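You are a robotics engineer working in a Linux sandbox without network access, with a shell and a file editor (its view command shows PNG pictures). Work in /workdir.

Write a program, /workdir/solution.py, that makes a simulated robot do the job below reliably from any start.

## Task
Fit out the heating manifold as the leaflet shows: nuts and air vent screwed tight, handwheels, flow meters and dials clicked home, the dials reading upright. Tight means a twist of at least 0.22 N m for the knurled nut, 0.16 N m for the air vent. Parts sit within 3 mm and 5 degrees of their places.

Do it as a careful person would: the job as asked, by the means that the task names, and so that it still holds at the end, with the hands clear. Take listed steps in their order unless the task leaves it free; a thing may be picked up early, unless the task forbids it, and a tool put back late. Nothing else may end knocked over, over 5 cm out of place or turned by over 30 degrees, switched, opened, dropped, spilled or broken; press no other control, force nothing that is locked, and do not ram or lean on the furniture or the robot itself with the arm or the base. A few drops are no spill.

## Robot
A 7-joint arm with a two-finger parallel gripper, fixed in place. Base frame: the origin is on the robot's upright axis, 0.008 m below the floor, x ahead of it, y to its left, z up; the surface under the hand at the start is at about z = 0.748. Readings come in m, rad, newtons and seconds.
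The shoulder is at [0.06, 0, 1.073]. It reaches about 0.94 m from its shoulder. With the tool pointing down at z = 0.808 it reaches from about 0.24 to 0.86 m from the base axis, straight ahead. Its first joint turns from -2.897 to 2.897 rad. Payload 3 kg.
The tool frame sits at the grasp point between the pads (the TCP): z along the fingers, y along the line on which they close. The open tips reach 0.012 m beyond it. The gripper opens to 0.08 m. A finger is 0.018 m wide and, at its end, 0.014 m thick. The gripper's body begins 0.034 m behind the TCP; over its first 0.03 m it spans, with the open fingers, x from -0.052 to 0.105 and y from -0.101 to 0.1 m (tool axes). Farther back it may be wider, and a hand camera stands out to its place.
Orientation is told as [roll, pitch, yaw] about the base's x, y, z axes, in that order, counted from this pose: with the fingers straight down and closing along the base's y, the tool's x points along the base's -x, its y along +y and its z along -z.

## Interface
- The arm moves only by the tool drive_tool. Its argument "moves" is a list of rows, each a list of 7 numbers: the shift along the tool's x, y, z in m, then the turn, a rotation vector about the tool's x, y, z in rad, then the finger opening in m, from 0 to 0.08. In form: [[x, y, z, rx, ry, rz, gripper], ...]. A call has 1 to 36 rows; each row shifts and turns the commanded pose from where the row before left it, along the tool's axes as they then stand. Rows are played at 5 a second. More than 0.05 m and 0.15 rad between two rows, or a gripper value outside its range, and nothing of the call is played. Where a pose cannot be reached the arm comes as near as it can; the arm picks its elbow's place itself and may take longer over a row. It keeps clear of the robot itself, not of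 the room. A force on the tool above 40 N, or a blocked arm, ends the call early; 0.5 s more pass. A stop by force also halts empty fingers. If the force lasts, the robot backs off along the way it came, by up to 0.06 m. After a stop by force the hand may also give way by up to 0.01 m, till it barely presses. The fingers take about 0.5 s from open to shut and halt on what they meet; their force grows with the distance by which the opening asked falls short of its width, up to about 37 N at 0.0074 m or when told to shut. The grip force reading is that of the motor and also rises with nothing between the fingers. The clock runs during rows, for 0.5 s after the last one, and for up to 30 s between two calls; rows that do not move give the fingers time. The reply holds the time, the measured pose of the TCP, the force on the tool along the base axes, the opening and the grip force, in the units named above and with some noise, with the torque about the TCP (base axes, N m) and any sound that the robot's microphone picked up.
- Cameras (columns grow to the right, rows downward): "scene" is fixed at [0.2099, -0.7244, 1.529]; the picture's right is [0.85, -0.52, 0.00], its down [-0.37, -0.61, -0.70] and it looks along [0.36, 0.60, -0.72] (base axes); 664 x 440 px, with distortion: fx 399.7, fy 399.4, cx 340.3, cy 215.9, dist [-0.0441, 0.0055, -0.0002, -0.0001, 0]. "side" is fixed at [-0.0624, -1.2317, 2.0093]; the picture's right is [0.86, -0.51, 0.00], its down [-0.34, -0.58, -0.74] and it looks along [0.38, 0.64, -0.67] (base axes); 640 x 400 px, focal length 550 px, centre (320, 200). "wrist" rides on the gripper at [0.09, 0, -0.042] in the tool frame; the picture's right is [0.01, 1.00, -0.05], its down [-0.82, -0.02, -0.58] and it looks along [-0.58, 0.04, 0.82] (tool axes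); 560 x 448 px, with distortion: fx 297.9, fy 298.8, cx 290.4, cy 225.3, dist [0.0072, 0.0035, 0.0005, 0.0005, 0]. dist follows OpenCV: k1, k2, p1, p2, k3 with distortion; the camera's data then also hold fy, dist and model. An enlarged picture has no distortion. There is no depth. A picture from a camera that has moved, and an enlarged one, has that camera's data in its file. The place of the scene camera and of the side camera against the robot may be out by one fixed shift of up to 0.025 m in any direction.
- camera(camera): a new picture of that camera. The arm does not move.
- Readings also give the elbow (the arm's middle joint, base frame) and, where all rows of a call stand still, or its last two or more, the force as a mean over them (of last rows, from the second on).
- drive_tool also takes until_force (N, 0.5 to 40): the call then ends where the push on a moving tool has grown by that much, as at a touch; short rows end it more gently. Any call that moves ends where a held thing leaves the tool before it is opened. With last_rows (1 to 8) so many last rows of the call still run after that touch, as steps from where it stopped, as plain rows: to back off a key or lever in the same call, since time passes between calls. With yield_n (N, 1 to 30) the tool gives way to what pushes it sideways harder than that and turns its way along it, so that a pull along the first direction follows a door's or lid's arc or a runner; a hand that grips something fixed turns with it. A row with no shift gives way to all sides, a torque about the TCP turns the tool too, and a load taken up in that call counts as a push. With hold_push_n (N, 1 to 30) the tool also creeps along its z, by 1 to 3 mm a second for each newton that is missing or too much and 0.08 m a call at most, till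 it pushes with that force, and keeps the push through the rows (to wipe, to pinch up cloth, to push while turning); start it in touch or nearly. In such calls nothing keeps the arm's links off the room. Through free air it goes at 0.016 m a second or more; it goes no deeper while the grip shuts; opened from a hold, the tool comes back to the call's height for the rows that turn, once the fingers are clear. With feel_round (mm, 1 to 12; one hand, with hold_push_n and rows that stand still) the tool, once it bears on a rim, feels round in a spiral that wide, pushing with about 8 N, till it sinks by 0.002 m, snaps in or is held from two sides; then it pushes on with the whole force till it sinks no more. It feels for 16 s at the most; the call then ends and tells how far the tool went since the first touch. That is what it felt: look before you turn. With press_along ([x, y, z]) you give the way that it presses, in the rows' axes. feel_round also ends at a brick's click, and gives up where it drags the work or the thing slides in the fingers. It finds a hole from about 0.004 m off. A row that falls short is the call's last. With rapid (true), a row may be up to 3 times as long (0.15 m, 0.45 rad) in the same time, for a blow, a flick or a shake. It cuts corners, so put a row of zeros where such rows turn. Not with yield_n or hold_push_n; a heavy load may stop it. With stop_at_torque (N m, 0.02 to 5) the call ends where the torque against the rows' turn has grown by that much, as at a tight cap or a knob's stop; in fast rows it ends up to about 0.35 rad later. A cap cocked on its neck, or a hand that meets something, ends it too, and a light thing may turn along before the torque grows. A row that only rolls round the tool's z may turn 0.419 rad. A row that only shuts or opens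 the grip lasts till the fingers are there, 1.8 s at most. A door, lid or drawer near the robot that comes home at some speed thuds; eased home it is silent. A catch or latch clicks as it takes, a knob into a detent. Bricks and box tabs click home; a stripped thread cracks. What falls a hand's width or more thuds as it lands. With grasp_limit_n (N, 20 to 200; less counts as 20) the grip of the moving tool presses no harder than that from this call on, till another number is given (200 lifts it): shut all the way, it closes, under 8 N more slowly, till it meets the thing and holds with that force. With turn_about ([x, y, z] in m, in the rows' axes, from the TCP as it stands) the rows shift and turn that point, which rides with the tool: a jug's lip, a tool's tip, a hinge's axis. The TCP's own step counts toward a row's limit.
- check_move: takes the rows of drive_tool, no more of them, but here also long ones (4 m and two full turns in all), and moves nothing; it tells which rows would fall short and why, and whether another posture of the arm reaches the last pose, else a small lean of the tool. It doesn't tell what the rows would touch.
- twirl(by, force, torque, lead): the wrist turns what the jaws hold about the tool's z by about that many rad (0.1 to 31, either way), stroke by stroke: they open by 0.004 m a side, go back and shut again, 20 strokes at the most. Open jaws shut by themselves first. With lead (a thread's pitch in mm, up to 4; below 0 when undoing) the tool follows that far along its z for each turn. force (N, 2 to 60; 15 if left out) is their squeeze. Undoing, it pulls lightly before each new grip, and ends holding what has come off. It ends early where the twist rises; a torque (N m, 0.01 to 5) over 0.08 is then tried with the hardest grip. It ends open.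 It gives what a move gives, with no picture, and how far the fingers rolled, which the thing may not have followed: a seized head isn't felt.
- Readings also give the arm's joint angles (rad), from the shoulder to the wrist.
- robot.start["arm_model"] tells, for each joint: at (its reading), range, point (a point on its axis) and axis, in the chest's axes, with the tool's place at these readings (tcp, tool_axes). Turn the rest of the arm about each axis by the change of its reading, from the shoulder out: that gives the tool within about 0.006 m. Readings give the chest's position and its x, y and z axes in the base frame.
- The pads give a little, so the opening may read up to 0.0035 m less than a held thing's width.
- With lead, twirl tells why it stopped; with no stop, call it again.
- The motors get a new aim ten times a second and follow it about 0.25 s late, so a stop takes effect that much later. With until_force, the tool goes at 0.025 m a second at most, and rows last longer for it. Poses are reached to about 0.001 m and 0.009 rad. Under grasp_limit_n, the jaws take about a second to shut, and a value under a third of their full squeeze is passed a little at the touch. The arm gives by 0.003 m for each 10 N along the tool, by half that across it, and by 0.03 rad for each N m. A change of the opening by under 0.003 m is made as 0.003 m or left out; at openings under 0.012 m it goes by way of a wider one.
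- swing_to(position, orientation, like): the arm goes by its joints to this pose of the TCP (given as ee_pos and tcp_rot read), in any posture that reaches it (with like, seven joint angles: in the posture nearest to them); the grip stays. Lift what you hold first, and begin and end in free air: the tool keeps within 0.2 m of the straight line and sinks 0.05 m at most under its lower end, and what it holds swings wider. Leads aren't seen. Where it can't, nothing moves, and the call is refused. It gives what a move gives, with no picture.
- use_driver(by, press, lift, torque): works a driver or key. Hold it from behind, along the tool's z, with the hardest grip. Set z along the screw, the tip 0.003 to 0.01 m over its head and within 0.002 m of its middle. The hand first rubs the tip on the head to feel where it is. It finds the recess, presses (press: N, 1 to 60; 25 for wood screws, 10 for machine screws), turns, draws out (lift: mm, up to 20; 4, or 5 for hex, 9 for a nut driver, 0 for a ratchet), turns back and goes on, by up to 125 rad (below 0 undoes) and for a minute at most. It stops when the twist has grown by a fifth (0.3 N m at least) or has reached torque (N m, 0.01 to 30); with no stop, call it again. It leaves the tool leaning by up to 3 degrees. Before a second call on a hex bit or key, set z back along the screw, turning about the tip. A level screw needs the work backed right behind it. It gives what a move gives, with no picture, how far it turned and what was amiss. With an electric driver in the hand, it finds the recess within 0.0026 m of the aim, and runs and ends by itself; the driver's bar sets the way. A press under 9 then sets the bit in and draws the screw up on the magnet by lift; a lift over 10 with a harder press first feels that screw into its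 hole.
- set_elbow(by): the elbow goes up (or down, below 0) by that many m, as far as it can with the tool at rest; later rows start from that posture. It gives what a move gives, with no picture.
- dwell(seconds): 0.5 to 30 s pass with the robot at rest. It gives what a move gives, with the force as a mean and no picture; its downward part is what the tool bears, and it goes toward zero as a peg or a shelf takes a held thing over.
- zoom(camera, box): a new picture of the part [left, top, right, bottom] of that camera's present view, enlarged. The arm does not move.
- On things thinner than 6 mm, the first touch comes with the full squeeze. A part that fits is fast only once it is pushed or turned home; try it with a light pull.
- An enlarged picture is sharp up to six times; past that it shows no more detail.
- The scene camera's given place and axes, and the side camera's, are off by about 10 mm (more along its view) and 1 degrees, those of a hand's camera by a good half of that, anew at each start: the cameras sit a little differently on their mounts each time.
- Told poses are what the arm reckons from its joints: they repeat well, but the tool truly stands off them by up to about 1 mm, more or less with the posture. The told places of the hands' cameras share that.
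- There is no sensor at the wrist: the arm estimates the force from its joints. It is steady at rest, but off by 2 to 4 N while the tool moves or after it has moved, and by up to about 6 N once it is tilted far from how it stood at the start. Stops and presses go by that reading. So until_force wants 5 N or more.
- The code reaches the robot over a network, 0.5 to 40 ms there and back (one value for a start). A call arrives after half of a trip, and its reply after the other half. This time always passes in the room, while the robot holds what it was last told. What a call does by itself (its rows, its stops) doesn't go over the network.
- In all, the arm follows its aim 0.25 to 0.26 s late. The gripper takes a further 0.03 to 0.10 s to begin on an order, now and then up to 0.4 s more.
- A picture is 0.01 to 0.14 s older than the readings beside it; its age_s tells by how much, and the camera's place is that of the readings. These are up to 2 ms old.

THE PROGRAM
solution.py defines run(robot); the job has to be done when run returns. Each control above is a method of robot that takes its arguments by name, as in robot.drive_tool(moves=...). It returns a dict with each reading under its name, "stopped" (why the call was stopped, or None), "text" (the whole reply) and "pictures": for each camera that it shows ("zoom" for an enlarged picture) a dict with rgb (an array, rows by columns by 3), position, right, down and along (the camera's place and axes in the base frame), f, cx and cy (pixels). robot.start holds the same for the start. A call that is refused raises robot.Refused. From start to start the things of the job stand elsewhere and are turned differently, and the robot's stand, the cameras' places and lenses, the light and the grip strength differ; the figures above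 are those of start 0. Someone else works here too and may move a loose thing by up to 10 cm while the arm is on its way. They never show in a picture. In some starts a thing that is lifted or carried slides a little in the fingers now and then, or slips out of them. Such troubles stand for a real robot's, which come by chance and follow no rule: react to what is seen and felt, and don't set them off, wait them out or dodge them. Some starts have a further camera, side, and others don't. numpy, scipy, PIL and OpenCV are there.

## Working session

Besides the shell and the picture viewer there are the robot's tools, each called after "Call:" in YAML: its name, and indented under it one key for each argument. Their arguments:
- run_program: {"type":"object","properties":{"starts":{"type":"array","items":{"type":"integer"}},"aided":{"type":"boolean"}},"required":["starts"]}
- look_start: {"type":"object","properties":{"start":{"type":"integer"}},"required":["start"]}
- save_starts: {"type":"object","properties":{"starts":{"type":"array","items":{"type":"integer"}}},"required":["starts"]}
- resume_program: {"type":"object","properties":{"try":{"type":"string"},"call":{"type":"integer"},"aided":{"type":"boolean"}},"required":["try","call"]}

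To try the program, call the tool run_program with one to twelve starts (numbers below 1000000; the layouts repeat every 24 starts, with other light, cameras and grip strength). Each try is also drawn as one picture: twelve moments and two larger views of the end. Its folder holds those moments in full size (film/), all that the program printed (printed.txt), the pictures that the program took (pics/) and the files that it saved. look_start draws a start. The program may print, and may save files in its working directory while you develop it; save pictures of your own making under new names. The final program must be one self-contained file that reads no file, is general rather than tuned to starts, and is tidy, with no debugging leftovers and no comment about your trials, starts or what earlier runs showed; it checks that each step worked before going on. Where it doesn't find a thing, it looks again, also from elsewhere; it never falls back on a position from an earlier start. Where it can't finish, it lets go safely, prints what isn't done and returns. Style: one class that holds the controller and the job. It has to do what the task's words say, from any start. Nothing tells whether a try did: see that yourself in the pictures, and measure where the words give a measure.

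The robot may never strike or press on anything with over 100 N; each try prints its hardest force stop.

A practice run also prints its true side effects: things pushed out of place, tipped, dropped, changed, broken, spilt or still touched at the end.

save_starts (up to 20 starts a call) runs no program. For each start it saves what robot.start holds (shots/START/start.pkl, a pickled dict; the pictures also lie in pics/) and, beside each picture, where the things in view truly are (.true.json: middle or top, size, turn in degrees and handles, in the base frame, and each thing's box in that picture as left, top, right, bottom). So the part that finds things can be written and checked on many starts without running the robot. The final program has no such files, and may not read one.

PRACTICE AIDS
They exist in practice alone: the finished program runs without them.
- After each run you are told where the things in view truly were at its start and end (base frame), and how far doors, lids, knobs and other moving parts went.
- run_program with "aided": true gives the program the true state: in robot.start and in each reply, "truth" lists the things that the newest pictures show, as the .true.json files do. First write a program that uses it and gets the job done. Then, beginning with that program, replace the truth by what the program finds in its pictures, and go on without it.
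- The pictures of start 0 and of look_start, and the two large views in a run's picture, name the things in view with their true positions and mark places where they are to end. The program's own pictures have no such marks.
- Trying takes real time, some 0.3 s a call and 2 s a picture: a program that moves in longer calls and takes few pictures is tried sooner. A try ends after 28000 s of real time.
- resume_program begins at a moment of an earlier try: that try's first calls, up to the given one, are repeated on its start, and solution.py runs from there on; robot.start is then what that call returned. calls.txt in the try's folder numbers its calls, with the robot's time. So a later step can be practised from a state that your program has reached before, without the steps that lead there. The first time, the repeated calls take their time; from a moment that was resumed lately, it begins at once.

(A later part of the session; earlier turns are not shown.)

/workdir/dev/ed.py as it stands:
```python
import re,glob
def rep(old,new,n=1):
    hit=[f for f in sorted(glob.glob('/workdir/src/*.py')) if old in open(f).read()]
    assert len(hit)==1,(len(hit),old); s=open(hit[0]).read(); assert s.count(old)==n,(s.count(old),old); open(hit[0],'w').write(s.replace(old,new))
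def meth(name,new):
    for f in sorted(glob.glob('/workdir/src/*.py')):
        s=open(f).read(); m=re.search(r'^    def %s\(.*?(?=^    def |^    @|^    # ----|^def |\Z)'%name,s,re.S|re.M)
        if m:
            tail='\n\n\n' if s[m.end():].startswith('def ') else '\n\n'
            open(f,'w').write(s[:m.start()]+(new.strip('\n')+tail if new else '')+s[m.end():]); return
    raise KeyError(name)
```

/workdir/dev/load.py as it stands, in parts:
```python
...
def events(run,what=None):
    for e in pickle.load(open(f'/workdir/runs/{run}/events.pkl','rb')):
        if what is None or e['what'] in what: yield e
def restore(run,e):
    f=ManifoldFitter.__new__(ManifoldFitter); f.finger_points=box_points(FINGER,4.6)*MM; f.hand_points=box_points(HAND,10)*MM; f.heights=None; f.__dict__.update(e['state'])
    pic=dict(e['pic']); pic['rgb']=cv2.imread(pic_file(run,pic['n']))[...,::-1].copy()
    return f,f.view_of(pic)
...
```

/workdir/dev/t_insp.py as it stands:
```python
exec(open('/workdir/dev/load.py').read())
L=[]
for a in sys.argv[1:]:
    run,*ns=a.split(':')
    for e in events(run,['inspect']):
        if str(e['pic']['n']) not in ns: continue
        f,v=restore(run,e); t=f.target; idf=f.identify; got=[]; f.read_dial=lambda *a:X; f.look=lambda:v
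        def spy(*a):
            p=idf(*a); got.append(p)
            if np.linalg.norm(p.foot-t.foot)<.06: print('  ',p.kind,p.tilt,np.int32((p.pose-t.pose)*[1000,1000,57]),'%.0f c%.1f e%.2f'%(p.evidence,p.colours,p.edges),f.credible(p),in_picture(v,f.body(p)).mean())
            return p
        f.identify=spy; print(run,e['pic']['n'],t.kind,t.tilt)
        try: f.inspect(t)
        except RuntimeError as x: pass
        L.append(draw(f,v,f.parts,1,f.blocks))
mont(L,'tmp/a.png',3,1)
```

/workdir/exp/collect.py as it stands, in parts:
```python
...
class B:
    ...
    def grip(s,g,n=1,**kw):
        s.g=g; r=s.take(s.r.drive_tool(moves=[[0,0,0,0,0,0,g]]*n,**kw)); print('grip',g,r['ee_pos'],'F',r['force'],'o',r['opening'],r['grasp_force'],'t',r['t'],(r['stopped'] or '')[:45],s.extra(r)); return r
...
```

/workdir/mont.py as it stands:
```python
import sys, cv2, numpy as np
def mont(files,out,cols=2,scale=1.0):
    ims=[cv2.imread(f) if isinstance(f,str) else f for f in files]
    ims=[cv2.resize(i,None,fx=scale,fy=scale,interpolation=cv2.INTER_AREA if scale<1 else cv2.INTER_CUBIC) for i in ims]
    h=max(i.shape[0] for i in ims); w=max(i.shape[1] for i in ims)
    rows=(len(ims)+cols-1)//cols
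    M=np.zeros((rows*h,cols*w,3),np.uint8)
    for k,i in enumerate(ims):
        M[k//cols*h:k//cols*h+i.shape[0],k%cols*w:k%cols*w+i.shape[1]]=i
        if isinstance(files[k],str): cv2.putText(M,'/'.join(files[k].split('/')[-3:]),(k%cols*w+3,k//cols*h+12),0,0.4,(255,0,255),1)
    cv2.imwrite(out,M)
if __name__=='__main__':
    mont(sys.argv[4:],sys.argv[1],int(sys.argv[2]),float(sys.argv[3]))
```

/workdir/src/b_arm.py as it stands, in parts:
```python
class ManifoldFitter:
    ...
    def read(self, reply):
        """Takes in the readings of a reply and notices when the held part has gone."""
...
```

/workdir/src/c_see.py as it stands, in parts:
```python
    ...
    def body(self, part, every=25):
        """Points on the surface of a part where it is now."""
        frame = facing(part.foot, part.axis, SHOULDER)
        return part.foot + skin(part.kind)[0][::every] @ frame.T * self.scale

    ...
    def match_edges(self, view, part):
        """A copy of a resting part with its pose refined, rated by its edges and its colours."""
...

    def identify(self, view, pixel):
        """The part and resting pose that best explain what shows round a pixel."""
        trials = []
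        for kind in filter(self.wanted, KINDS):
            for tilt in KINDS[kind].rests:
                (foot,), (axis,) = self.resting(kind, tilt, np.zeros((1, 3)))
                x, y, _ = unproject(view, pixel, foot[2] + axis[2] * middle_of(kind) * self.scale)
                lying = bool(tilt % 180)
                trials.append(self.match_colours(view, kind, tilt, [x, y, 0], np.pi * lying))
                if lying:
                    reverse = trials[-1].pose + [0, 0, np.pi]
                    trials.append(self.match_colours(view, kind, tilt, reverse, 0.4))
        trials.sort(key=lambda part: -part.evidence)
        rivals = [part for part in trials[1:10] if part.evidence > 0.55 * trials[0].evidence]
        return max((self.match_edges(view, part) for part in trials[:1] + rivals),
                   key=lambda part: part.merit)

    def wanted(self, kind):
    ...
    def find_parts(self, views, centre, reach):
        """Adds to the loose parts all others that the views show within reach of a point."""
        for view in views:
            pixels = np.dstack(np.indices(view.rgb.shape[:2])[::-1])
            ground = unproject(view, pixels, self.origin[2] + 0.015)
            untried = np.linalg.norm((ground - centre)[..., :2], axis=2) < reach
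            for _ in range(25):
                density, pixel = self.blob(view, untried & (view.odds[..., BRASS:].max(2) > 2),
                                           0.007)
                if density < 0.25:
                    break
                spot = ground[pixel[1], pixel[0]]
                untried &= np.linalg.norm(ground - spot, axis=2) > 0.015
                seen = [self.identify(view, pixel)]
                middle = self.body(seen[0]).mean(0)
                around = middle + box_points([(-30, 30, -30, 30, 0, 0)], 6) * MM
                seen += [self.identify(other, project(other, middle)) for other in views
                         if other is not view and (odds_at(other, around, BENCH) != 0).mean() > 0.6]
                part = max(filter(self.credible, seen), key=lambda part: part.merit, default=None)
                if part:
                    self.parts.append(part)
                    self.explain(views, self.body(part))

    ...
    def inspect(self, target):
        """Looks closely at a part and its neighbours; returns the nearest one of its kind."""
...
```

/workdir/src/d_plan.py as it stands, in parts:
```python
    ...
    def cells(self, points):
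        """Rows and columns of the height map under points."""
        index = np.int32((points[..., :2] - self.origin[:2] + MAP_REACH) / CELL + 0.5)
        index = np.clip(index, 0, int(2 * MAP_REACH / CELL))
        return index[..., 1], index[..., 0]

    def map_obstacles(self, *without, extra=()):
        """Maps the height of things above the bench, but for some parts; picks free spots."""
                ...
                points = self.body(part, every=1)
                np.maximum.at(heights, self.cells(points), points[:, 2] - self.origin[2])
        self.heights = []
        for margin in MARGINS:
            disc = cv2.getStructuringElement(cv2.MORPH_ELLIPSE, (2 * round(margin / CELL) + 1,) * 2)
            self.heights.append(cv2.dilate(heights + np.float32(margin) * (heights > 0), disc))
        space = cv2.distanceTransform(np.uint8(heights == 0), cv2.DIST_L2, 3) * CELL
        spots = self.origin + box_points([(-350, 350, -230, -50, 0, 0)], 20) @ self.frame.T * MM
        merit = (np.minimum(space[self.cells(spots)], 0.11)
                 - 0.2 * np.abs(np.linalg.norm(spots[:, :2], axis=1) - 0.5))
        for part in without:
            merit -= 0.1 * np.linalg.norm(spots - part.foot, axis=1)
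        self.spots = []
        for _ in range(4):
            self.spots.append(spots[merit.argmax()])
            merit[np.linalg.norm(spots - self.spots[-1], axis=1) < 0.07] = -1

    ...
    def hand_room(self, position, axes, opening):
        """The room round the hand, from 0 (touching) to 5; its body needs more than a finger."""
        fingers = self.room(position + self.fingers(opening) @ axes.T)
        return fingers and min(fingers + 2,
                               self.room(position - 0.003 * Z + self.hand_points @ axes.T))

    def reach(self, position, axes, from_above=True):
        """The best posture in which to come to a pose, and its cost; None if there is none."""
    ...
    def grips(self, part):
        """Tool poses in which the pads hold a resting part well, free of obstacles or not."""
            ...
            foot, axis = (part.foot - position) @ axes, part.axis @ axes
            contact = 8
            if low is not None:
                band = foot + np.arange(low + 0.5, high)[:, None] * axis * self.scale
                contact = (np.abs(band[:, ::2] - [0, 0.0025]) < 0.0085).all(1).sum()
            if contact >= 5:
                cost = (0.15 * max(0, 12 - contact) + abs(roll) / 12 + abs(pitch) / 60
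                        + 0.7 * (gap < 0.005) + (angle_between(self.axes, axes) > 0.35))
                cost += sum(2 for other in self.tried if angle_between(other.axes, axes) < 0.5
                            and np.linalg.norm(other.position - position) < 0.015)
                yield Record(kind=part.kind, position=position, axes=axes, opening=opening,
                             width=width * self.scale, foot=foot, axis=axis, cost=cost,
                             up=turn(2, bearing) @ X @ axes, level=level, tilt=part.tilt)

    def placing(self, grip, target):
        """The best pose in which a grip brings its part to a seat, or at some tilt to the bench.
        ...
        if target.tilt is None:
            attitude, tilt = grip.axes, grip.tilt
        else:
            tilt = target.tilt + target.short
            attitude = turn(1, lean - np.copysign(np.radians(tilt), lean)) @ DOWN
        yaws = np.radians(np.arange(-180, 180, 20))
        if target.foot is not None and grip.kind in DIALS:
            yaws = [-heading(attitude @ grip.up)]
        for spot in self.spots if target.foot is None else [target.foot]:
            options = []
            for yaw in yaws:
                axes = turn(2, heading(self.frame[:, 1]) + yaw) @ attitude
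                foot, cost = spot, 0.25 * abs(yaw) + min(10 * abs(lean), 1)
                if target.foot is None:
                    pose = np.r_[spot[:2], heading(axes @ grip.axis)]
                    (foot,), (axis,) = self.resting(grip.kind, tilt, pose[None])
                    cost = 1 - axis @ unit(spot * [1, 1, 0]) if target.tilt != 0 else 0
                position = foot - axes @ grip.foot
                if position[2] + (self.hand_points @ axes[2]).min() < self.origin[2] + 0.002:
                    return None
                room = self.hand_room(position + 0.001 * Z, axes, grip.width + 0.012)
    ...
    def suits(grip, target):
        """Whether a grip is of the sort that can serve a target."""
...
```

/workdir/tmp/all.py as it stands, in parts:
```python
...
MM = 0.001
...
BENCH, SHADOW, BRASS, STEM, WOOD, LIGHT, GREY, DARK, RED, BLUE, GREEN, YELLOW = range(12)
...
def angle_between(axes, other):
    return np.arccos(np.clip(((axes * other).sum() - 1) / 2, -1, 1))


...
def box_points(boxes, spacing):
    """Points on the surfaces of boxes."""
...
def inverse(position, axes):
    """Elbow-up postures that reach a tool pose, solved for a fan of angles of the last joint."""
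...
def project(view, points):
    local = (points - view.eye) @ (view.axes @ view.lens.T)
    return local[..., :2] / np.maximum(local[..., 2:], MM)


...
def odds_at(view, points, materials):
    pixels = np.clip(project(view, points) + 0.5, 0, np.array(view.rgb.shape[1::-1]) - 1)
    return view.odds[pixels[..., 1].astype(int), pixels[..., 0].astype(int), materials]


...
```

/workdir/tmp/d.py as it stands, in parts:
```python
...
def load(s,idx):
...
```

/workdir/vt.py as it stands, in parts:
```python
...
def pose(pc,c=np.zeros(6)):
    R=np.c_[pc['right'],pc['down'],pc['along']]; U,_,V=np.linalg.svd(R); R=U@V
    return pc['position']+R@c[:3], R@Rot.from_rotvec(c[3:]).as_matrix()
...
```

Call:
run_program:
  starts: [8,11,2,7,3,6,10,1]
  aided: true

```text
start 8: the program ran to its end; ended at 1330 s after 453 calls; force stops 0; side effects: none; picture: runs/018_start8/film.png
truly, at the start (base frame, m): valve insert middle [0.619, -0.129, 0.767], turned 115.0 degrees; valve insert middle [0.683, 0.054, 0.767], turned -70.0 degrees; valve insert middle [0.84, -0.271, 0.767], turned -72.0 degrees; knurled nut middle [0.884, -0.037, 0.752], turned -41.0 degrees; knurled nut middle [0.767, -0.338, 0.752], turned -29.0 degrees; knurled nut middle [0.671, -0.116, 0.752], turned -153.0 degrees; blue handwheel middle [0.168, -0.558, 0.756], turned -136.0 degrees; green handwheel middle [0.277, -0.573, 0.756], turned -109.0 degrees; yellow handwheel middle [0.323, -0.563, 0.756], turned -132.0 degrees; flow meter middle [0.15, -0.709, 0.756], turned 1.0 degrees; flow meter middle [0.242, -0.523, 0.756], turned 90.0 degrees; flow meter middle [0.223, -0.743, 0.756], turned 15.0 degrees; pressure gauge middle [0.545, -0.49, 0.764], turned 94.0 degrees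; dial thermometer middle [0.124, -0.589, 0.764], turned 77.0 degrees; air vent middle [0.06, -0.658, 0.76], turned 136.0 degrees
truly, at the end (base frame, m): valve insert middle [0.566, -0.38, 0.823], turned 121.0 degrees; valve insert middle [0.526, -0.419, 0.823], turned -76.0 degrees; valve insert middle [0.485, -0.457, 0.823], turned -89.0 degrees; knurled nut middle [0.485, -0.458, 0.816], turned 58.0 degrees; knurled nut middle [0.526, -0.419, 0.816], turned -95.0 degrees; knurled nut middle [0.566, -0.38, 0.816], turned 114.0 degrees; blue handwheel middle [0.566, -0.38, 0.845], turned -86.0 degrees; green handwheel middle [0.526, -0.419, 0.845], turned -166.0 degrees; yellow handwheel middle [0.485, -0.458, 0.845], turned 139.0 degrees; flow meter middle [0.515, -0.326, 0.828], turned 128.0 degrees; flow meter middle [0.474, -0.364, 0.828], turned -179.0 degrees; flow meter middle [0.433, -0.403, 0.828], turned -144.0 degrees; pressure gauge middle [0.609, -0.34, 0.821], turned -137.0 degrees; dial thermometer middle [0.557, -0.286, 0.821], turned -136.0 degrees; air vent middle [0.443, -0.498, 0.828], turned -38.0 degrees; valve block middle [0.814, -0.203, 0.754], turned 176.0 degrees
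trouble 184 the air vent is not where it was thought to be
survey 205 2 {'air': -1, 'yel': 1}
trouble 209 the air vent is not where it was thought to be
survey 228 2 {'air': -1, 'yel': 1}
trouble 232 no air vent was found that the fingers can get at
survey 251 2 {'air': -1, 'yel': 1}
trouble 255 the air vent is not where it was thought to be
survey 276 2 {'air': -1, 'yel': 1}
|V|V|Vf|K|K|Ks|Asf|B|G|Ys|F|Ff|F|P|Tf fitted 15 t 1330 real 1534 cpu 193 yaw -136.7

start 11: the program ran to its end; ended at 1188 s after 398 calls; force stops 0; side effects: none; picture: runs/018_start11/film.png
truly, at the start (base frame, m): valve insert middle [0.334, 0.834, 0.76], turned -82.0 degrees; valve insert middle [0.364, 0.772, 0.76], turned 140.0 degrees; valve insert middle [0.42, 0.324, 0.76], turned 55.0 degrees; knurled nut middle [0.603, 0.531, 0.745], turned 107.0 degrees; knurled nut middle [0.259, 0.53, 0.745], turned 162.0 degrees; knurled nut middle [0.343, 0.601, 0.745], turned -22.0 degrees; blue handwheel middle [0.771, 0.158, 0.748], turned -68.0 degrees; green handwheel middle [0.648, 0.284, 0.748], turned -77.0 degrees; yellow handwheel middle [0.697, 0.22, 0.748], turned -45.0 degrees; flow meter middle [0.549, 0.15, 0.749], turned -86.0 degrees; flow meter middle [0.62, 0.191, 0.749], turned -137.0 degrees; flow meter middle [0.757, 0.258, 0.748], turned 147.0 degrees; pressure gauge middle [0.138, 0.562, 0.757], turned 87.0 degrees; dial thermometer middle [0.644, 0.096, 0.757], turned 42.0 degrees; air vent middle [0.881, 0.109, 0.753], turned 49.0 degrees
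truly, at the end (base frame, m): valve insert middle [0.601, 0.43, 0.819], turned 10.0 degrees; valve insert middle [0.558, 0.47, 0.819], turned 123.0 degrees; valve insert middle [0.514, 0.51, 0.819], turned 60.0 degrees; knurled nut middle [0.602, 0.43, 0.812], turned -49.0 degrees; knurled nut middle [0.558, 0.47, 0.812], turned 108.0 degrees; knurled nut middle [0.515, 0.51, 0.812], turned -22.0 degrees; blue handwheel middle [0.515, 0.51, 0.842], turned -54.0 degrees; green handwheel middle [0.558, 0.47, 0.842], turned 10.0 degrees; yellow handwheel middle [0.602, 0.43, 0.842], turned -46.0 degrees; flow meter middle [0.461, 0.452, 0.825], turned 144.0 degrees; flow meter middle [0.505, 0.412, 0.825], turned -100.0 degrees; flow meter middle [0.548, 0.372, 0.825], turned -84.0 degrees; pressure gauge middle [0.47, 0.552, 0.817], turned -42.0 degrees; dial thermometer middle [0.416, 0.494, 0.817], turned -41.0 degrees; air vent middle [0.646, 0.389, 0.824], turned -177.0 degrees; valve block middle [0.377, 0.699, 0.746], turned 4.0 degrees
REFUSED swing_to it found no way there; nothing moved
REFUSED swing_to it found no way there; nothing moved
trouble 214 the fingers did not close on the blue handwheel
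|Vf|V|V|K+|Ks|K|As|B|Gs|Y|F|F|F|P|T fitted 15 t 1188 real 1405 cpu 155 yaw -42.6

start 2: the program ran to its end; ended at 1187 s after 410 calls; force stops 0; side effects: none; picture: runs/018_start2/film.png
truly, at the start (base frame, m): valve insert middle [0.646, 0.242, 0.761], turned -124.0 degrees; valve insert middle [0.831, 0.191, 0.761], turned 76.0 degrees; valve insert middle [0.839, 0.281, 0.761], turned 36.0 degrees; knurled nut middle [0.629, -0.188, 0.744], turned 9.0 degrees; knurled nut middle [0.511, 0.086, 0.744], turned 93.0 degrees; knurled nut middle [0.628, 0.391, 0.744], turned -176.0 degrees; blue handwheel middle [0.765, 0.141, 0.748], turned -59.0 degrees; green handwheel middle [0.639, -0.26, 0.748], turned -90.0 degrees; yellow handwheel middle [0.656, -0.348, 0.748], turned -66.0 degrees; flow meter middle [0.849, -0.35, 0.749], turned -36.0 degrees; flow meter middle [0.57, -0.334, 0.749], turned -153.0 degrees; flow meter middle [0.536, -0.443, 0.749], turned 1.0 degrees; pressure gauge middle [0.562, 0.289, 0.757], turned -63.0 degrees; dial thermometer middle [0.863, -0.239, 0.757], turned -174.0 degrees; air vent middle [0.506, -0.229, 0.753], turned -106.0 degrees
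truly, at the end (base frame, m): valve insert middle [0.711, -0.02, 0.824], turned 141.0 degrees; valve insert middle [0.704, 0.107, 0.824], turned -109.0 degrees; valve insert middle [0.707, 0.043, 0.824], turned 180.0 degrees; knurled nut middle [0.707, 0.043, 0.816], turned 57.0 degrees; knurled nut middle [0.711, -0.02, 0.816], turned 82.0 degrees; knurled nut middle [0.703, 0.107, 0.816], turned 171.0 degrees; blue handwheel middle [0.703, 0.107, 0.849], turned 104.0 degrees; green handwheel middle [0.707, 0.043, 0.849], turned -136.0 degrees; yellow handwheel middle [0.711, -0.02, 0.849], turned -67.0 degrees; flow meter middle [0.627, -0.025, 0.83], turned 169.0 degrees; flow meter middle [0.623, 0.038, 0.83], turned -45.0 degrees; flow meter middle [0.619, 0.101, 0.83], turned 111.0 degrees; pressure gauge middle [0.699, 0.172, 0.821], turned -85.0 degrees; dial thermometer middle [0.615, 0.167, 0.821], turned -85.0 degrees; air vent middle [0.715, -0.085, 0.829], turned -54.0 degrees; valve block middle [0.737, 0.385, 0.746], turned -77.0 degrees
trouble 127 the fingers did not close on the knurled nut
|V|V|V|K|K|K|As|Bs|G|Y|Ff|F|Fss|Pf|Tf fitted 15 t 1187 real 1334 cpu 126 yaw -86.9

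start 7: the program ran to its end; ended at 1724 s after 698 calls; force stops 0; side effects: none; picture: runs/018_start7/film.png
truly, at the start (base frame, m): valve insert middle [0.715, 0.433, 0.758], turned -28.0 degrees; valve insert middle [0.344, 0.417, 0.758], turned -123.0 degrees; valve insert middle [0.402, 0.424, 0.758], turned -129.0 degrees; knurled nut middle [0.407, 0.362, 0.743], turned -3.0 degrees; knurled nut middle [0.748, 0.333, 0.743], turned -160.0 degrees; knurled nut middle [0.439, -0.105, 0.743], turned 132.0 degrees; blue handwheel middle [0.499, 0.523, 0.746], turned -88.0 degrees; green handwheel middle [0.487, -0.045, 0.746], turned -45.0 degrees; yellow handwheel middle [0.547, -0.101, 0.746], turned -86.0 degrees; flow meter middle [0.481, -0.272, 0.747], turned -74.0 degrees; flow meter middle [0.758, 0.003, 0.747], turned 105.0 degrees; flow meter middle [0.781, -0.103, 0.747], turned -43.0 degrees; pressure gauge middle [0.749, 0.259, 0.755], turned -92.0 degrees; dial thermometer middle [0.724, 0.135, 0.755], turned 95.0 degrees; air vent middle [0.759, -0.304, 0.751], turned 106.0 degrees
truly, at the end (base frame, m): valve insert middle [0.631, 0.105, 0.817], turned -25.0 degrees; valve insert middle [0.625, 0.164, 0.817], turned -118.0 degrees; valve insert middle [0.621, 0.223, 0.817], turned -162.0 degrees; knurled nut middle [0.621, 0.223, 0.81], turned -126.0 degrees; knurled nut middle [0.631, 0.106, 0.81], turned 59.0 degrees; knurled nut middle [0.626, 0.164, 0.81], turned -80.0 degrees; blue handwheel middle [0.621, 0.223, 0.84], turned -48.0 degrees; green handwheel middle [0.626, 0.164, 0.84], turned -91.0 degrees; yellow handwheel middle [0.631, 0.106, 0.84], turned -78.0 degrees; flow meter middle [0.542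, 0.216, 0.822], turned 156.0 degrees; flow meter middle [0.552, 0.099, 0.822], turned -122.0 degrees; flow meter middle [0.547, 0.158, 0.822], turned 174.0 degrees; pressure gauge middle [0.615, 0.284, 0.814], turned -82.0 degrees; dial thermometer middle [0.537, 0.277, 0.814], turned -85.0 degrees; air vent middle [0.636, 0.045, 0.822], turned -153.0 degrees; valve block middle [0.602, 0.523, 0.744], turned -60.0 degrees
|V|V|Vf|K|K|K|As|B|G|Y|Ff|F(slip 261)sssssss(slip 386)sssss(slip 483)ssssss|Fs(slip 626)f|P|Tf fitted 15 t 1724 real 1824 cpu 161 yaw -85.2

start 3: the program ran to its end; ended at 1407 s after 467 calls; force stops 0; side effects: none; picture: runs/018_start3/film.png
truly, at the start (base frame, m): valve insert middle [0.337, 0.813, 0.768], turned -133.0 degrees; valve insert middle [0.277, 0.443, 0.768], turned 141.0 degrees; valve insert middle [0.512, 0.653, 0.768], turned -135.0 degrees; knurled nut middle [0.599, 0.567, 0.752], turned 74.0 degrees; knurled nut middle [0.721, 0.199, 0.752], turned -39.0 degrees; knurled nut middle [0.193, 0.574, 0.752], turned 4.0 degrees; blue handwheel middle [0.177, 0.702, 0.756], turned -50.0 degrees; green handwheel middle [0.722, 0.115, 0.756], turned -14.0 degrees; yellow handwheel middle [0.687, 0.259, 0.756], turned -45.0 degrees; flow meter middle [0.72, 0.457, 0.756], turned 34.0 degrees; flow meter middle [0.901, 0.085, 0.756], turned -7.0 degrees; flow meter middle [0.773, -0.025, 0.756], turned -42.0 degrees; pressure gauge middle [0.468, 0.763, 0.765], turned -168.0 degrees; dial thermometer middle [0.455, 0.344, 0.765], turned -11.0 degrees; air vent middle [0.644, 0.187, 0.761], turned 31.0 degrees
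truly, at the end (base frame, m): valve insert middle [0.622, 0.401, 0.831], turned -39.0 degrees; valve insert middle [0.535, 0.489, 0.831], turned 146.0 degrees; valve insert middle [0.578, 0.445, 0.831], turned -120.0 degrees; knurled nut middle [0.622, 0.402, 0.823], turned -8.0 degrees; knurled nut middle [0.578, 0.445, 0.823], turned 121.0 degrees; knurled nut middle [0.534, 0.489, 0.823], turned 131.0 degrees; blue handwheel middle [0.534, 0.489, 0.855], turned -44.0 degrees; green handwheel middle [0.578, 0.445, 0.855], turned -2.0 degrees; yellow handwheel middle [0.622, 0.402, 0.855], turned -15.0 degrees; flow meter middle [0.564, 0.343, 0.836], turned -103.0 degrees; flow meter middle [0.52, 0.387, 0.836], turned -106.0 degrees; flow meter middle [0.476, 0.431, 0.836], turned 133.0 degrees; pressure gauge middle [0.489, 0.535, 0.828], turned -45.0 degrees; dial thermometer middle [0.43, 0.476, 0.828], turned -44.0 degrees; air vent middle [0.668, 0.356, 0.835], turned 138.0 degrees; valve block middle [0.324, 0.693, 0.754], turned -64.0 degrees
REFUSED swing_to it found no way there; nothing moved
REFUSED swing_to it found no way there; nothing moved
|V|V|V|K|K+|Ks|A(slip 178)s|B|G|Ys|Fff|Fsf|Fs(slip 373)f|Ps|T fitted 15 t 1407 real 1584 cpu 164 yaw -45.0

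start 6: the program ran to its end; ended at 1260 s after 468 calls; force stops 0; side effects: none; picture: runs/018_start6/film.png
truly, at the start (base frame, m): valve insert middle [0.813, 0.237, 0.772], turned 93.0 degrees; valve insert middle [0.669, 0.349, 0.772], turned -107.0 degrees; valve insert middle [0.609, 0.413, 0.772], turned -165.0 degrees; knurled nut middle [0.816, 0.343, 0.757], turned 2.0 degrees; knurled nut middle [0.519, 0.168, 0.757], turned -41.0 degrees; knurled nut middle [0.693, -0.162, 0.757], turned -43.0 degrees; blue handwheel middle [0.531, 0.307, 0.76], turned -69.0 degrees; green handwheel middle [0.7, -0.112, 0.76], turned -81.0 degrees; yellow handwheel middle [0.713, -0.281, 0.76], turned -53.0 degrees; flow meter middle [0.611, -0.334, 0.761], turned 29.0 degrees; flow meter middle [0.682, -0.344, 0.761], turned -74.0 degrees; flow meter middle [0.622, -0.184, 0.761], turned -50.0 degrees; pressure gauge middle [0.827, 0.439, 0.769], turned 129.0 degrees; dial thermometer middle [0.645, -0.411, 0.769], turned -146.0 degrees; air vent middle [0.864, -0.321, 0.765], turned -73.0 degrees
truly, at the end (base frame, m): valve insert middle [0.747, 0.038, 0.83], turned 109.0 degrees; valve insert middle [0.743, 0.096, 0.83], turned -56.0 degrees; valve insert middle [0.739, 0.154, 0.83], turned -161.0 degrees; knurled nut middle [0.747, 0.037, 0.823], turned -77.0 degrees; knurled nut middle [0.739, 0.154, 0.823], turned 53.0 degrees; knurled nut middle [0.743, 0.096, 0.823], turned 87.0 degrees; blue handwheel middle [0.739, 0.154, 0.853], turned -7.0 degrees; green handwheel middle [0.743, 0.096, 0.853], turned 83.0 degrees; yellow handwheel middle [0.747, 0.037, 0.853], turned -132.0 degrees; flow meter middle [0.665,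 0.091, 0.836], turned -105.0 degrees; flow meter middle [0.669, 0.032, 0.836], turned -92.0 degrees; flow meter middle [0.662, 0.149, 0.836], turned 132.0 degrees; pressure gauge middle [0.735, 0.214, 0.828], turned -85.0 degrees; dial thermometer middle [0.658, 0.209, 0.828], turned -86.0 degrees; air vent middle [0.751, -0.023, 0.835], turned 153.0 degrees; valve block middle [0.729, 0.366, 0.758], turned -70.0 degrees
REFUSED swing_to it found no way there; nothing moved
REFUSED swing_to it found no way there; nothing moved
trouble 373 the fingers did not close on the pressure gauge
|Vf|V|V|K+|K|Ks|As|B|Gs|Y|F|F|F|Psssf|T fitted 15 t 1260 real 1401 cpu 112 yaw -86.4

start 10: the program ran to its end; ended at 1229 s after 429 calls; force stops 0; side effects: none; picture: runs/018_start10/film.png
truly, at the start (base frame, m): valve insert middle [0.493, 0.03, 0.759], turned 2.0 degrees; valve insert middle [0.519, 0.288, 0.759], turned -112.0 degrees; valve insert middle [0.551, 0.376, 0.759], turned 145.0 degrees; knurled nut middle [0.824, 0.324, 0.743], turned -134.0 degrees; knurled nut middle [0.433, 0.118, 0.743], turned -80.0 degrees; knurled nut middle [0.802, 0.134, 0.743], turned -167.0 degrees; blue handwheel middle [0.59, -0.476, 0.747], turned -98.0 degrees; green handwheel middle [0.577, -0.371, 0.747], turned -103.0 degrees; yellow handwheel middle [0.599, -0.287, 0.747], turned -128.0 degrees; flow meter middle [0.504, -0.244, 0.747], turned 128.0 degrees; flow meter middle [0.683, -0.563, 0.747], turned 151.0 degrees; flow meter middle [0.764, -0.227, 0.747], turned 43.0 degrees; pressure gauge middle [0.868, 0.218, 0.756], turned 171.0 degrees; dial thermometer middle [0.784, -0.075, 0.756], turned 169.0 degrees; air vent middle [0.516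, -0.337, 0.752], turned -104.0 degrees; valve block middle [0.715, 0.258, 0.745], turned -70.0 degrees
truly, at the end (base frame, m): valve insert middle [0.677, -0.153, 0.819], turned 8.0 degrees; valve insert middle [0.688, -0.034, 0.819], turned -107.0 degrees; valve insert middle [0.682, -0.094, 0.819], turned 139.0 degrees; knurled nut middle [0.677, -0.153, 0.811], turned 156.0 degrees; knurled nut middle [0.682, -0.093, 0.811], turned 63.0 degrees; knurled nut middle [0.687, -0.034, 0.811], turned -118.0 degrees; blue handwheel middle [0.687, -0.034, 0.842], turned -14.0 degrees; green handwheel middle [0.682, -0.093, 0.842], turned -160.0 degrees; yellow handwheel middle [0.677, -0.153, 0.842], turned -95.0 degrees; flow meter middle [0.603, -0.086, 0.824], turned -44.0 degrees; flow meter middle [0.608, -0.027, 0.824], turned -117.0 degrees; flow meter middle [0.598, -0.146, 0.824], turned 44.0 degrees; pressure gauge middle [0.693, 0.027, 0.816], turned -95.0 degrees; dial thermometer middle [0.613, 0.035, 0.816], turned -94.0 degrees; air vent middle [0.671, -0.214, 0.823], turned 32.0 degrees; valve block middle [0.715, 0.258, 0.745], turned -70.0 degrees
REFUSED swing_to it found no way there; nothing moved
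|V|V|V|K+|K|Ks|As|B|G|Ysf|F|F|F(slip 307)s|Ps|Tsf fitted 15 t 1229 real 1429 cpu 150 yaw -95.0

start 1: the program ran to its end; ended at 1299 s after 418 calls; force stops 0; side effects: none; picture: runs/018_start1/film.png
truly, at the start (base frame, m): valve insert middle [0.787, 0.322, 0.764], turned -65.0 degrees; valve insert middle [0.599, 0.379, 0.764], turned 126.0 degrees; valve insert middle [0.752, 0.378, 0.764], turned -39.0 degrees; knurled nut middle [0.773, 0.259, 0.75], turned 62.0 degrees; knurled nut middle [0.575, 0.551, 0.75], turned -128.0 degrees; knurled nut middle [0.488, 0.337, 0.75], turned -116.0 degrees; blue handwheel middle [0.492, -0.118, 0.753], turned -90.0 degrees; green handwheel middle [0.62, -0.113, 0.753], turned -105.0 degrees; yellow handwheel middle [0.587, -0.182, 0.753], turned -74.0 degrees; flow meter middle [0.883, -0.254, 0.753], turned 47.0 degrees; flow meter middle [0.809, 0.018, 0.753], turned -82.0 degrees; flow meter middle [0.886, -0.204, 0.753], turned -104.0 degrees; pressure gauge middle [0.773, 0.139, 0.761], turned 21.0 degrees; dial thermometer middle [0.54, -0.266, 0.761], turned 102.0 degrees; air vent middle [0.461, -0.246, 0.758], turned -92.0 degrees
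truly, at the end (base frame, m): valve insert middle [0.668, 0.141, 0.821], turned -55.0 degrees; valve insert middle [0.674, 0.085, 0.821], turned -118.0 degrees; valve insert middle [0.661, 0.197, 0.821], turned -31.0 degrees; knurled nut middle [0.674, 0.085, 0.813], turned -66.0 degrees; knurled nut middle [0.668, 0.141, 0.813], turned -85.0 degrees; knurled nut middle [0.661, 0.197, 0.813], turned -138.0 degrees; blue handwheel middle [0.661, 0.197, 0.842], turned -140.0 degrees; green handwheel middle [0.668, 0.141, 0.842], turned -84.0 degrees; yellow handwheel middle [0.674, 0.085, 0.842], turned 4.0 degrees; flow meter middle [0.599, 0.077, 0.826], turned -164.0 degrees; flow meter middle [0.587, 0.188, 0.826], turned 135.0 degrees; flow meter middle [0.593, 0.133, 0.826], turned -86.0 degrees; pressure gauge middle [0.655, 0.255, 0.818], turned -87.0 degrees; dial thermometer middle [0.58, 0.246, 0.818], turned -83.0 degrees; air vent middle [0.681, 0.027, 0.825], turned 1.0 degrees; valve block middle [0.67, 0.51, 0.766], turned -78.0 degrees
REFUSED swing_to it found no way there; nothing moved
|Vf|V|V|K-|K|K--+|As|B|G|Y|Ff|Fs|Fs|P|T fitted 15 t 1299 real 1549 cpu 92 yaw -83.6
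```

```bash
cd /workdir && python dev/t_insp.py 018_start8:184:209:232:255:280 | cut -c1-150; grep -v '^      ' runs/018_start7/trace.txt | awk '/STEP 11/,/STEP 12/' | grep -v foot | sed 's/  */ /g' | cut -c1-110 | head -50
```

```text
018_start8 184 air vent 0
018_start8 209 air vent 0
   yellow handwheel 0 [ 0 -1  0] 4461 c4.0 e1.18 True 1.0
018_start8 232 air vent 0
   yellow handwheel 0 [0 0 0] 4350 c3.9 e1.20 True 1.0
018_start8 255 air vent 0
   yellow handwheel 0 [ 0 -1  0] 4422 c3.9 e1.14 True 1.0
018_start8 280 air vent 0
   yellow handwheel 0 [0 0 0] 4431 c3.9 e1.22 True 1.0
STEP 11 flow meter (0, -40) after call 252 t 856.5
 inspect flow meter 99 moved [ 0.5 -0.3 -0.8] e0.90 c3.1 4
 plan flow meter [287.6 146.8 16.2] room 5 pitch 5 level 44 to (None, 0)
 TROUBLE the flow meter slipped out of the fingers [284.6 189.7 120.6]
 survey flo99 flo99 pre the 11s
 inspect flow meter 99 moved [ 0.4 -0.2 0.3] e1.02 c2.7 4
 plan flow meter [282.2 192.1 16.2] room 4 pitch 5 level 22 to (None, 0)
 inspect flow meter 99 moved [ -4. -11.6 8.9] e0.84 c3.0 4
 plan flow meter [ 318.4 -181.9 16.2] room 5 pitch 5 level 44 to (None, 0)
 inspect flow meter 99 moved [-0.7 -3. 2.4] e0.90 c3.0 4
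 plan flow meter [ 313.4 -179.7 16.2] room 5 pitch 5 level 44 to (None, 0)
 inspect flow meter 99 moved [ 1.8 3.1 -2.8] e0.90 c3.0 4
 plan flow meter [ 300.2 -173. 16.2] room 5 pitch 5 level 44 to (None, 0)
 inspect flow meter 99 moved [-0.5 0.2 0.6] e0.88 c3.0 4
 plan flow meter [ 305.1 -176.3 16.2] room 5 pitch 5 level 44 to (None, 0)
 inspect flow meter 99 moved [-0.4 -0.3 -0. ] e0.85 c3.1 4
 plan flow meter [ 307. -178.3 16.2] room 5 pitch 5 level 44 to (None, 0)
 inspect flow meter 99 moved [ 0.3 -0.5 0.3] e0.86 c3.0 4
 plan flow meter [ 309.6 -177.1 16.2] room 5 pitch 5 level 44 to (None, 0)
 inspect flow meter 99 moved [ 0. -0.1 0.9] e0.88 c3.1 4
 plan flow meter [ 304.5 -174.5 16.2] room 5 pitch 5 level 44 to (None, 0)
 TROUBLE the flow meter slipped out of the fingers [ 326.9 -138.1 109.2]
 survey flo99 flo99 pre the 12s
 inspect flow meter 99 moved [-0.3 0.4 0.3] e0.85 c2.5 4
 plan flow meter [ 302.5 -178.1 16.2] room 5 pitch 5 level 53 to (None, 0)
 inspect flow meter 99 moved [-0.1 0.7 -0.9] e0.85 c2.5 4
 plan flow meter [ 304.1 -175.7 16.2] room 5 pitch 5 level 44 to (None, 0)
 inspect flow meter 99 moved [-0.2 0. -0.5] e0.85 c2.8 4
 plan flow meter [ 307. -176.7 16.2] room 5 pitch 5 level 44 to (None, 0)
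 inspect flow meter 99 moved [-0.2 -0. -0.2] e0.85 c2.7 4
 plan flow meter [ 308.3 -178.1 16.2] room 5 pitch 5 level 44 to (None, 0)
 inspect flow meter 99 moved [ 0. -0.3 -0.3] e0.84 c2.7 4
 plan flow meter [ 302.3 -174.7 16.2] room 5 pitch 5 level 44 to (None, 0)
 inspect flow meter 99 moved [-0.3 -0.1 0.1] e0.85 c2.6 4
 plan flow meter [ 304. -175.9 16.2] room 5 pitch 5 level 44 to (None, 0)
 TROUBLE the flow meter slipped out of the fingers [ 325.5 -139. 126.4]
 survey flo99 flo99 pre the 11s
 inspect flow meter 99 moved [-0.6 0.9 0.4] e0.87 c3.5 4
 plan flow meter [ 296.4 -176.2 16.2] room 5 pitch 5 level 22 to (None, 0)
 inspect flow meter 99 moved [ 0.8 2.5 -1.8] e0.84 c2.5 4
 plan flow meter [ 299.8 -173.5 16.2] room 5 pitch 5 level 44 to (None, 0)
 inspect flow meter 99 moved [ 0.4 -2.5 1. ] e0.84 c2.7 4
 plan flow meter [ 306.4 -176.1 16.2] room 5 pitch 5 level 44 to (None, 0)
 inspect flow meter 99 moved [-0.5 0.6 -0.6] e0.86 c2.5 4
 plan flow meter [ 305.2 -177.3 16.2] room 5 pitch 5 level 44 to (None, 0)
 inspect flow meter 99 moved [-0.4 -0.2 -0.2] e0.86 c2.5 4
 plan flow meter [ 307.5 -177.4 16.2] room 5 pitch 5 level 44 to (None, 0)
 inspect flow meter 99 moved [ 0. -0.5 -0.2] e0.84 c2.8 4
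 plan flow meter [ 301.6 -174. 16.2] room 4 pitch 22 level 44 to (0, 5)
 inspect flow meter 0 moved [ -0.7 -0.6 -62.8] e1.10 c1.2 4
```

View /workdir/tmp/a.png

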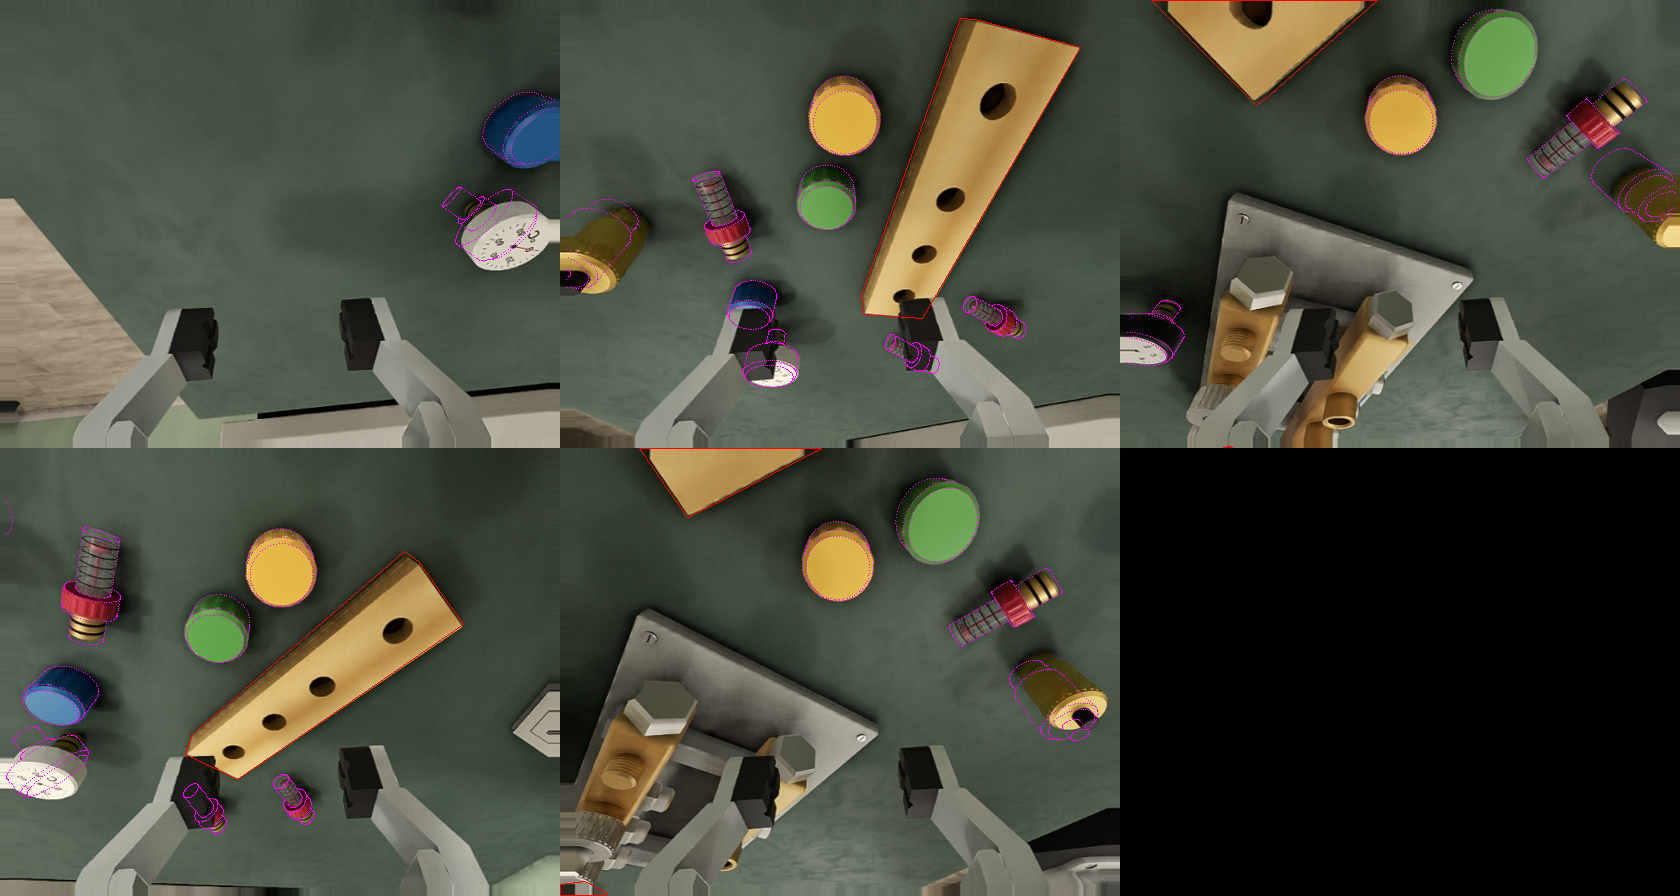

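```bash
cd /workdir && cat > tmp/t1.py <<'EOF'
exec(open('/workdir/dev/load.py').read())
import collections
run='018_start7'
e=[e for e in events(run,['inspect']) if e['pic']['n']>330][0]
f,v=restore(run,e); f.look=lambda:v; p=f.inspect(f.target); f.map_obstacles(p)
W=lambda q:np.int32((q-f.origin)@f.frame/MM)
print([(q.kind,W(q.foot)) for q in f.parts],p.foot,p.axis,[W(s) for s in f.spots],[W(b.mean(0)) for b in f.blocks])
t=Record(foot=None,tilt=0,short=5)
for g in f.grips(p):
    if f.suits(g,t) and abs(g.axes[2,1])<.01 and g.opening>g.width+.01 and g.level==44:
        print('pitch %.0f'%np.degrees(np.arccos(-g.axes[2,2])),'camup' if g.axes[2,0]>0 else 'camdown',f.hand_room(g.position,g.axes,g.opening),len(inverse(g.position,g.axes)),bool(f.reach(g.position,g.axes)),bool(f.placing(g,t)))
EOF
python tmp/t1.py
```

```text
[('flow meter', array([191, 137,  15], dtype=int32)), ('thermometer', array([ 37, 135,   0], dtype=int32)), ('pressure gauge', array([-83, 169,   0], dtype=int32)), ('flow meter', array([ 298, -172,   15], dtype=int32))] [ 0.44 -0.15  0.75] [ 0.91 -0.37 -0.16] [array([ 310, -150,    0], dtype=int32), array([ 350, -210,    0], dtype=int32), array([ 250, -190,    0], dtype=int32), array([ 169, -210,    0], dtype=int32)] [array([290,  23,  10], dtype=int32), array([-357,   46,   10], dtype=int32)]
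pitch 20 camup 5 41 True False
pitch 25 camup 5 39 True False
pitch 30 camup 5 37 True False
pitch 35 camup 4 37 True False
pitch 40 camup 4 37 True False
pitch 45 camup 3 35 True False
pitch 50 camup 2 35 True True
pitch 50 camdown 0 30 True True
pitch 45 camdown 0 30 True True
pitch 40 camdown 0 31 True True
pitch 35 camdown 0 31 True True
pitch 30 camdown 0 31 True True
pitch 25 camdown 0 32 True True
pitch 20 camdown 1 33 True True
```

```bash
cd /workdir && cat > tmp/e.py <<'EOF'
exec(open('/workdir/dev/ed.py').read())
rep('''    def identify(self, view, pixel):
        """The part and resting pose that best explain what shows round a pixel."""''','''    def guess(self, view, pixel):
        """The three parts and resting poses that best explain what shows round a pixel."""''')
rep('''        return max((self.match_edges(view, part) for part in trials[:1] + rivals),
                   key=lambda part: part.merit)
''','''        return sorted((self.match_edges(view, part) for part in trials[:1] + rivals),
                      key=lambda part: -part.merit)[:3]

    def identify(self, views, view, pixel):
        """The part at a pixel of one view on which all views agree best; None if there is none."""
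        guesses = self.guess(view, pixel)
        middle = self.body(guesses[0]).mean(0)
        around = middle + box_points([(-30, 30, -30, 30, 0, 0)], 6) * MM
        others = [other for other in views
                  if other is not view and (odds_at(other, around, BENCH) != 0).mean() > 0.6]
        for other in others:
            guesses += self.guess(other, project(other, middle))
        distinct = {(part.kind, part.tilt, part.axis @ guesses[0].axis > 0): part
                    for part in sorted(guesses, key=lambda part: part.merit)}
        best = max(([self.match_edges(other, part) for other in [view, *others]]
                    for part in distinct.values()),
                   key=lambda sightings: sum(part.merit for part in sightings))
        return max(filter(self.credible, best), key=lambda part: part.merit, default=None)
''')
rep('''                seen = [self.identify(view, pixel)]
                middle = self.body(seen[0]).mean(0)
                around = middle + box_points([(-30, 30, -30, 30, 0, 0)], 6) * MM
                seen += [self.identify(other, project(other, middle)) for other in views
                         if other is not view and (odds_at(other, around, BENCH) != 0).mean() > 0.6]
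                part = max(filter(self.credible, seen), key=lambda part: part.merit, default=None)
                if part:
''','''                if part := self.identify(views, view, pixel):
''')
rep("part.axis @ guesses[0].axis > 0","np.cos(part.pose[2]) > 0")
rep("np.minimum(space[self.cells(spots)], 0.11)","np.minimum(space[self.cells(spots)], 0.15)")
rep('''        for spot in self.spots if target.foot is None else [target.foot]:
            options = []
''','''        for spot in self.spots if target.foot is None else [target.foot]:
            if target.tilt is None and np.linalg.norm(spot - grip.position) < 0.08:
                continue
            options = []
''')
rep('''                cost += sum(2 for other in self.tried if angle_between(other.axes, axes) < 0.5
                            and np.linalg.norm(other.position - position) < 0.015)''','''                cost += sum(4 if angle_between(other.axes, axes) < 0.5 else 2 for other in self.tried
                            if np.linalg.norm(other.position - position) < 0.015)''')
EOF
python tmp/e.py; (timeout 570 python dev/t_stock.py 018_start8 018_start3 018_start1 > tmp/o1.txt &); timeout 570 python dev/t_stock.py 017_start11 017_start0 018_start6 > tmp/o2.txt; sleep 5; cat tmp/o1.txt tmp/o2.txt | sed -E 's/; (flo99|air90)[^;]*//g; s/ 2 (flo99|air90)[^;]*/ 2/' | cut -c1-250
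```

```text
018_start8 37 33s 2;
018_start8 205 27s 2;
018_start8 228 26s 2;
018_start8 251 27s 2;
018_start8 276 26s 2;
018_start3 38 58s 2;
018_start3 198 38s 2;
018_start3 393 12s 2;
018_start1 37 48s 2;
017_start11 37 55s 2; FALSE the0[-370 -176] 8402 c5.1 e1.01; MISS pressure gauge[-371 -176   19]
017_start11 162 51s 2; FALSE pre58[209 -82] 724 c4.5 e0.61;
017_start11 181 46s 2;
017_start11 199 51s 2; FALSE the0[-370 -175] 8797 c5.3 e1.00; MISS pressure gauge[-371 -176   19]
017_start0 39 55s 2;
017_start0 193 46s 2;
017_start0 305 15s 2;
017_start0 365 12s 2;
017_start0 442 12s 2
018_start6 37 39s 2;
018_start6 393 12s 2 pre180[ -60 -315] 3725 c3.4 e1.09;
```

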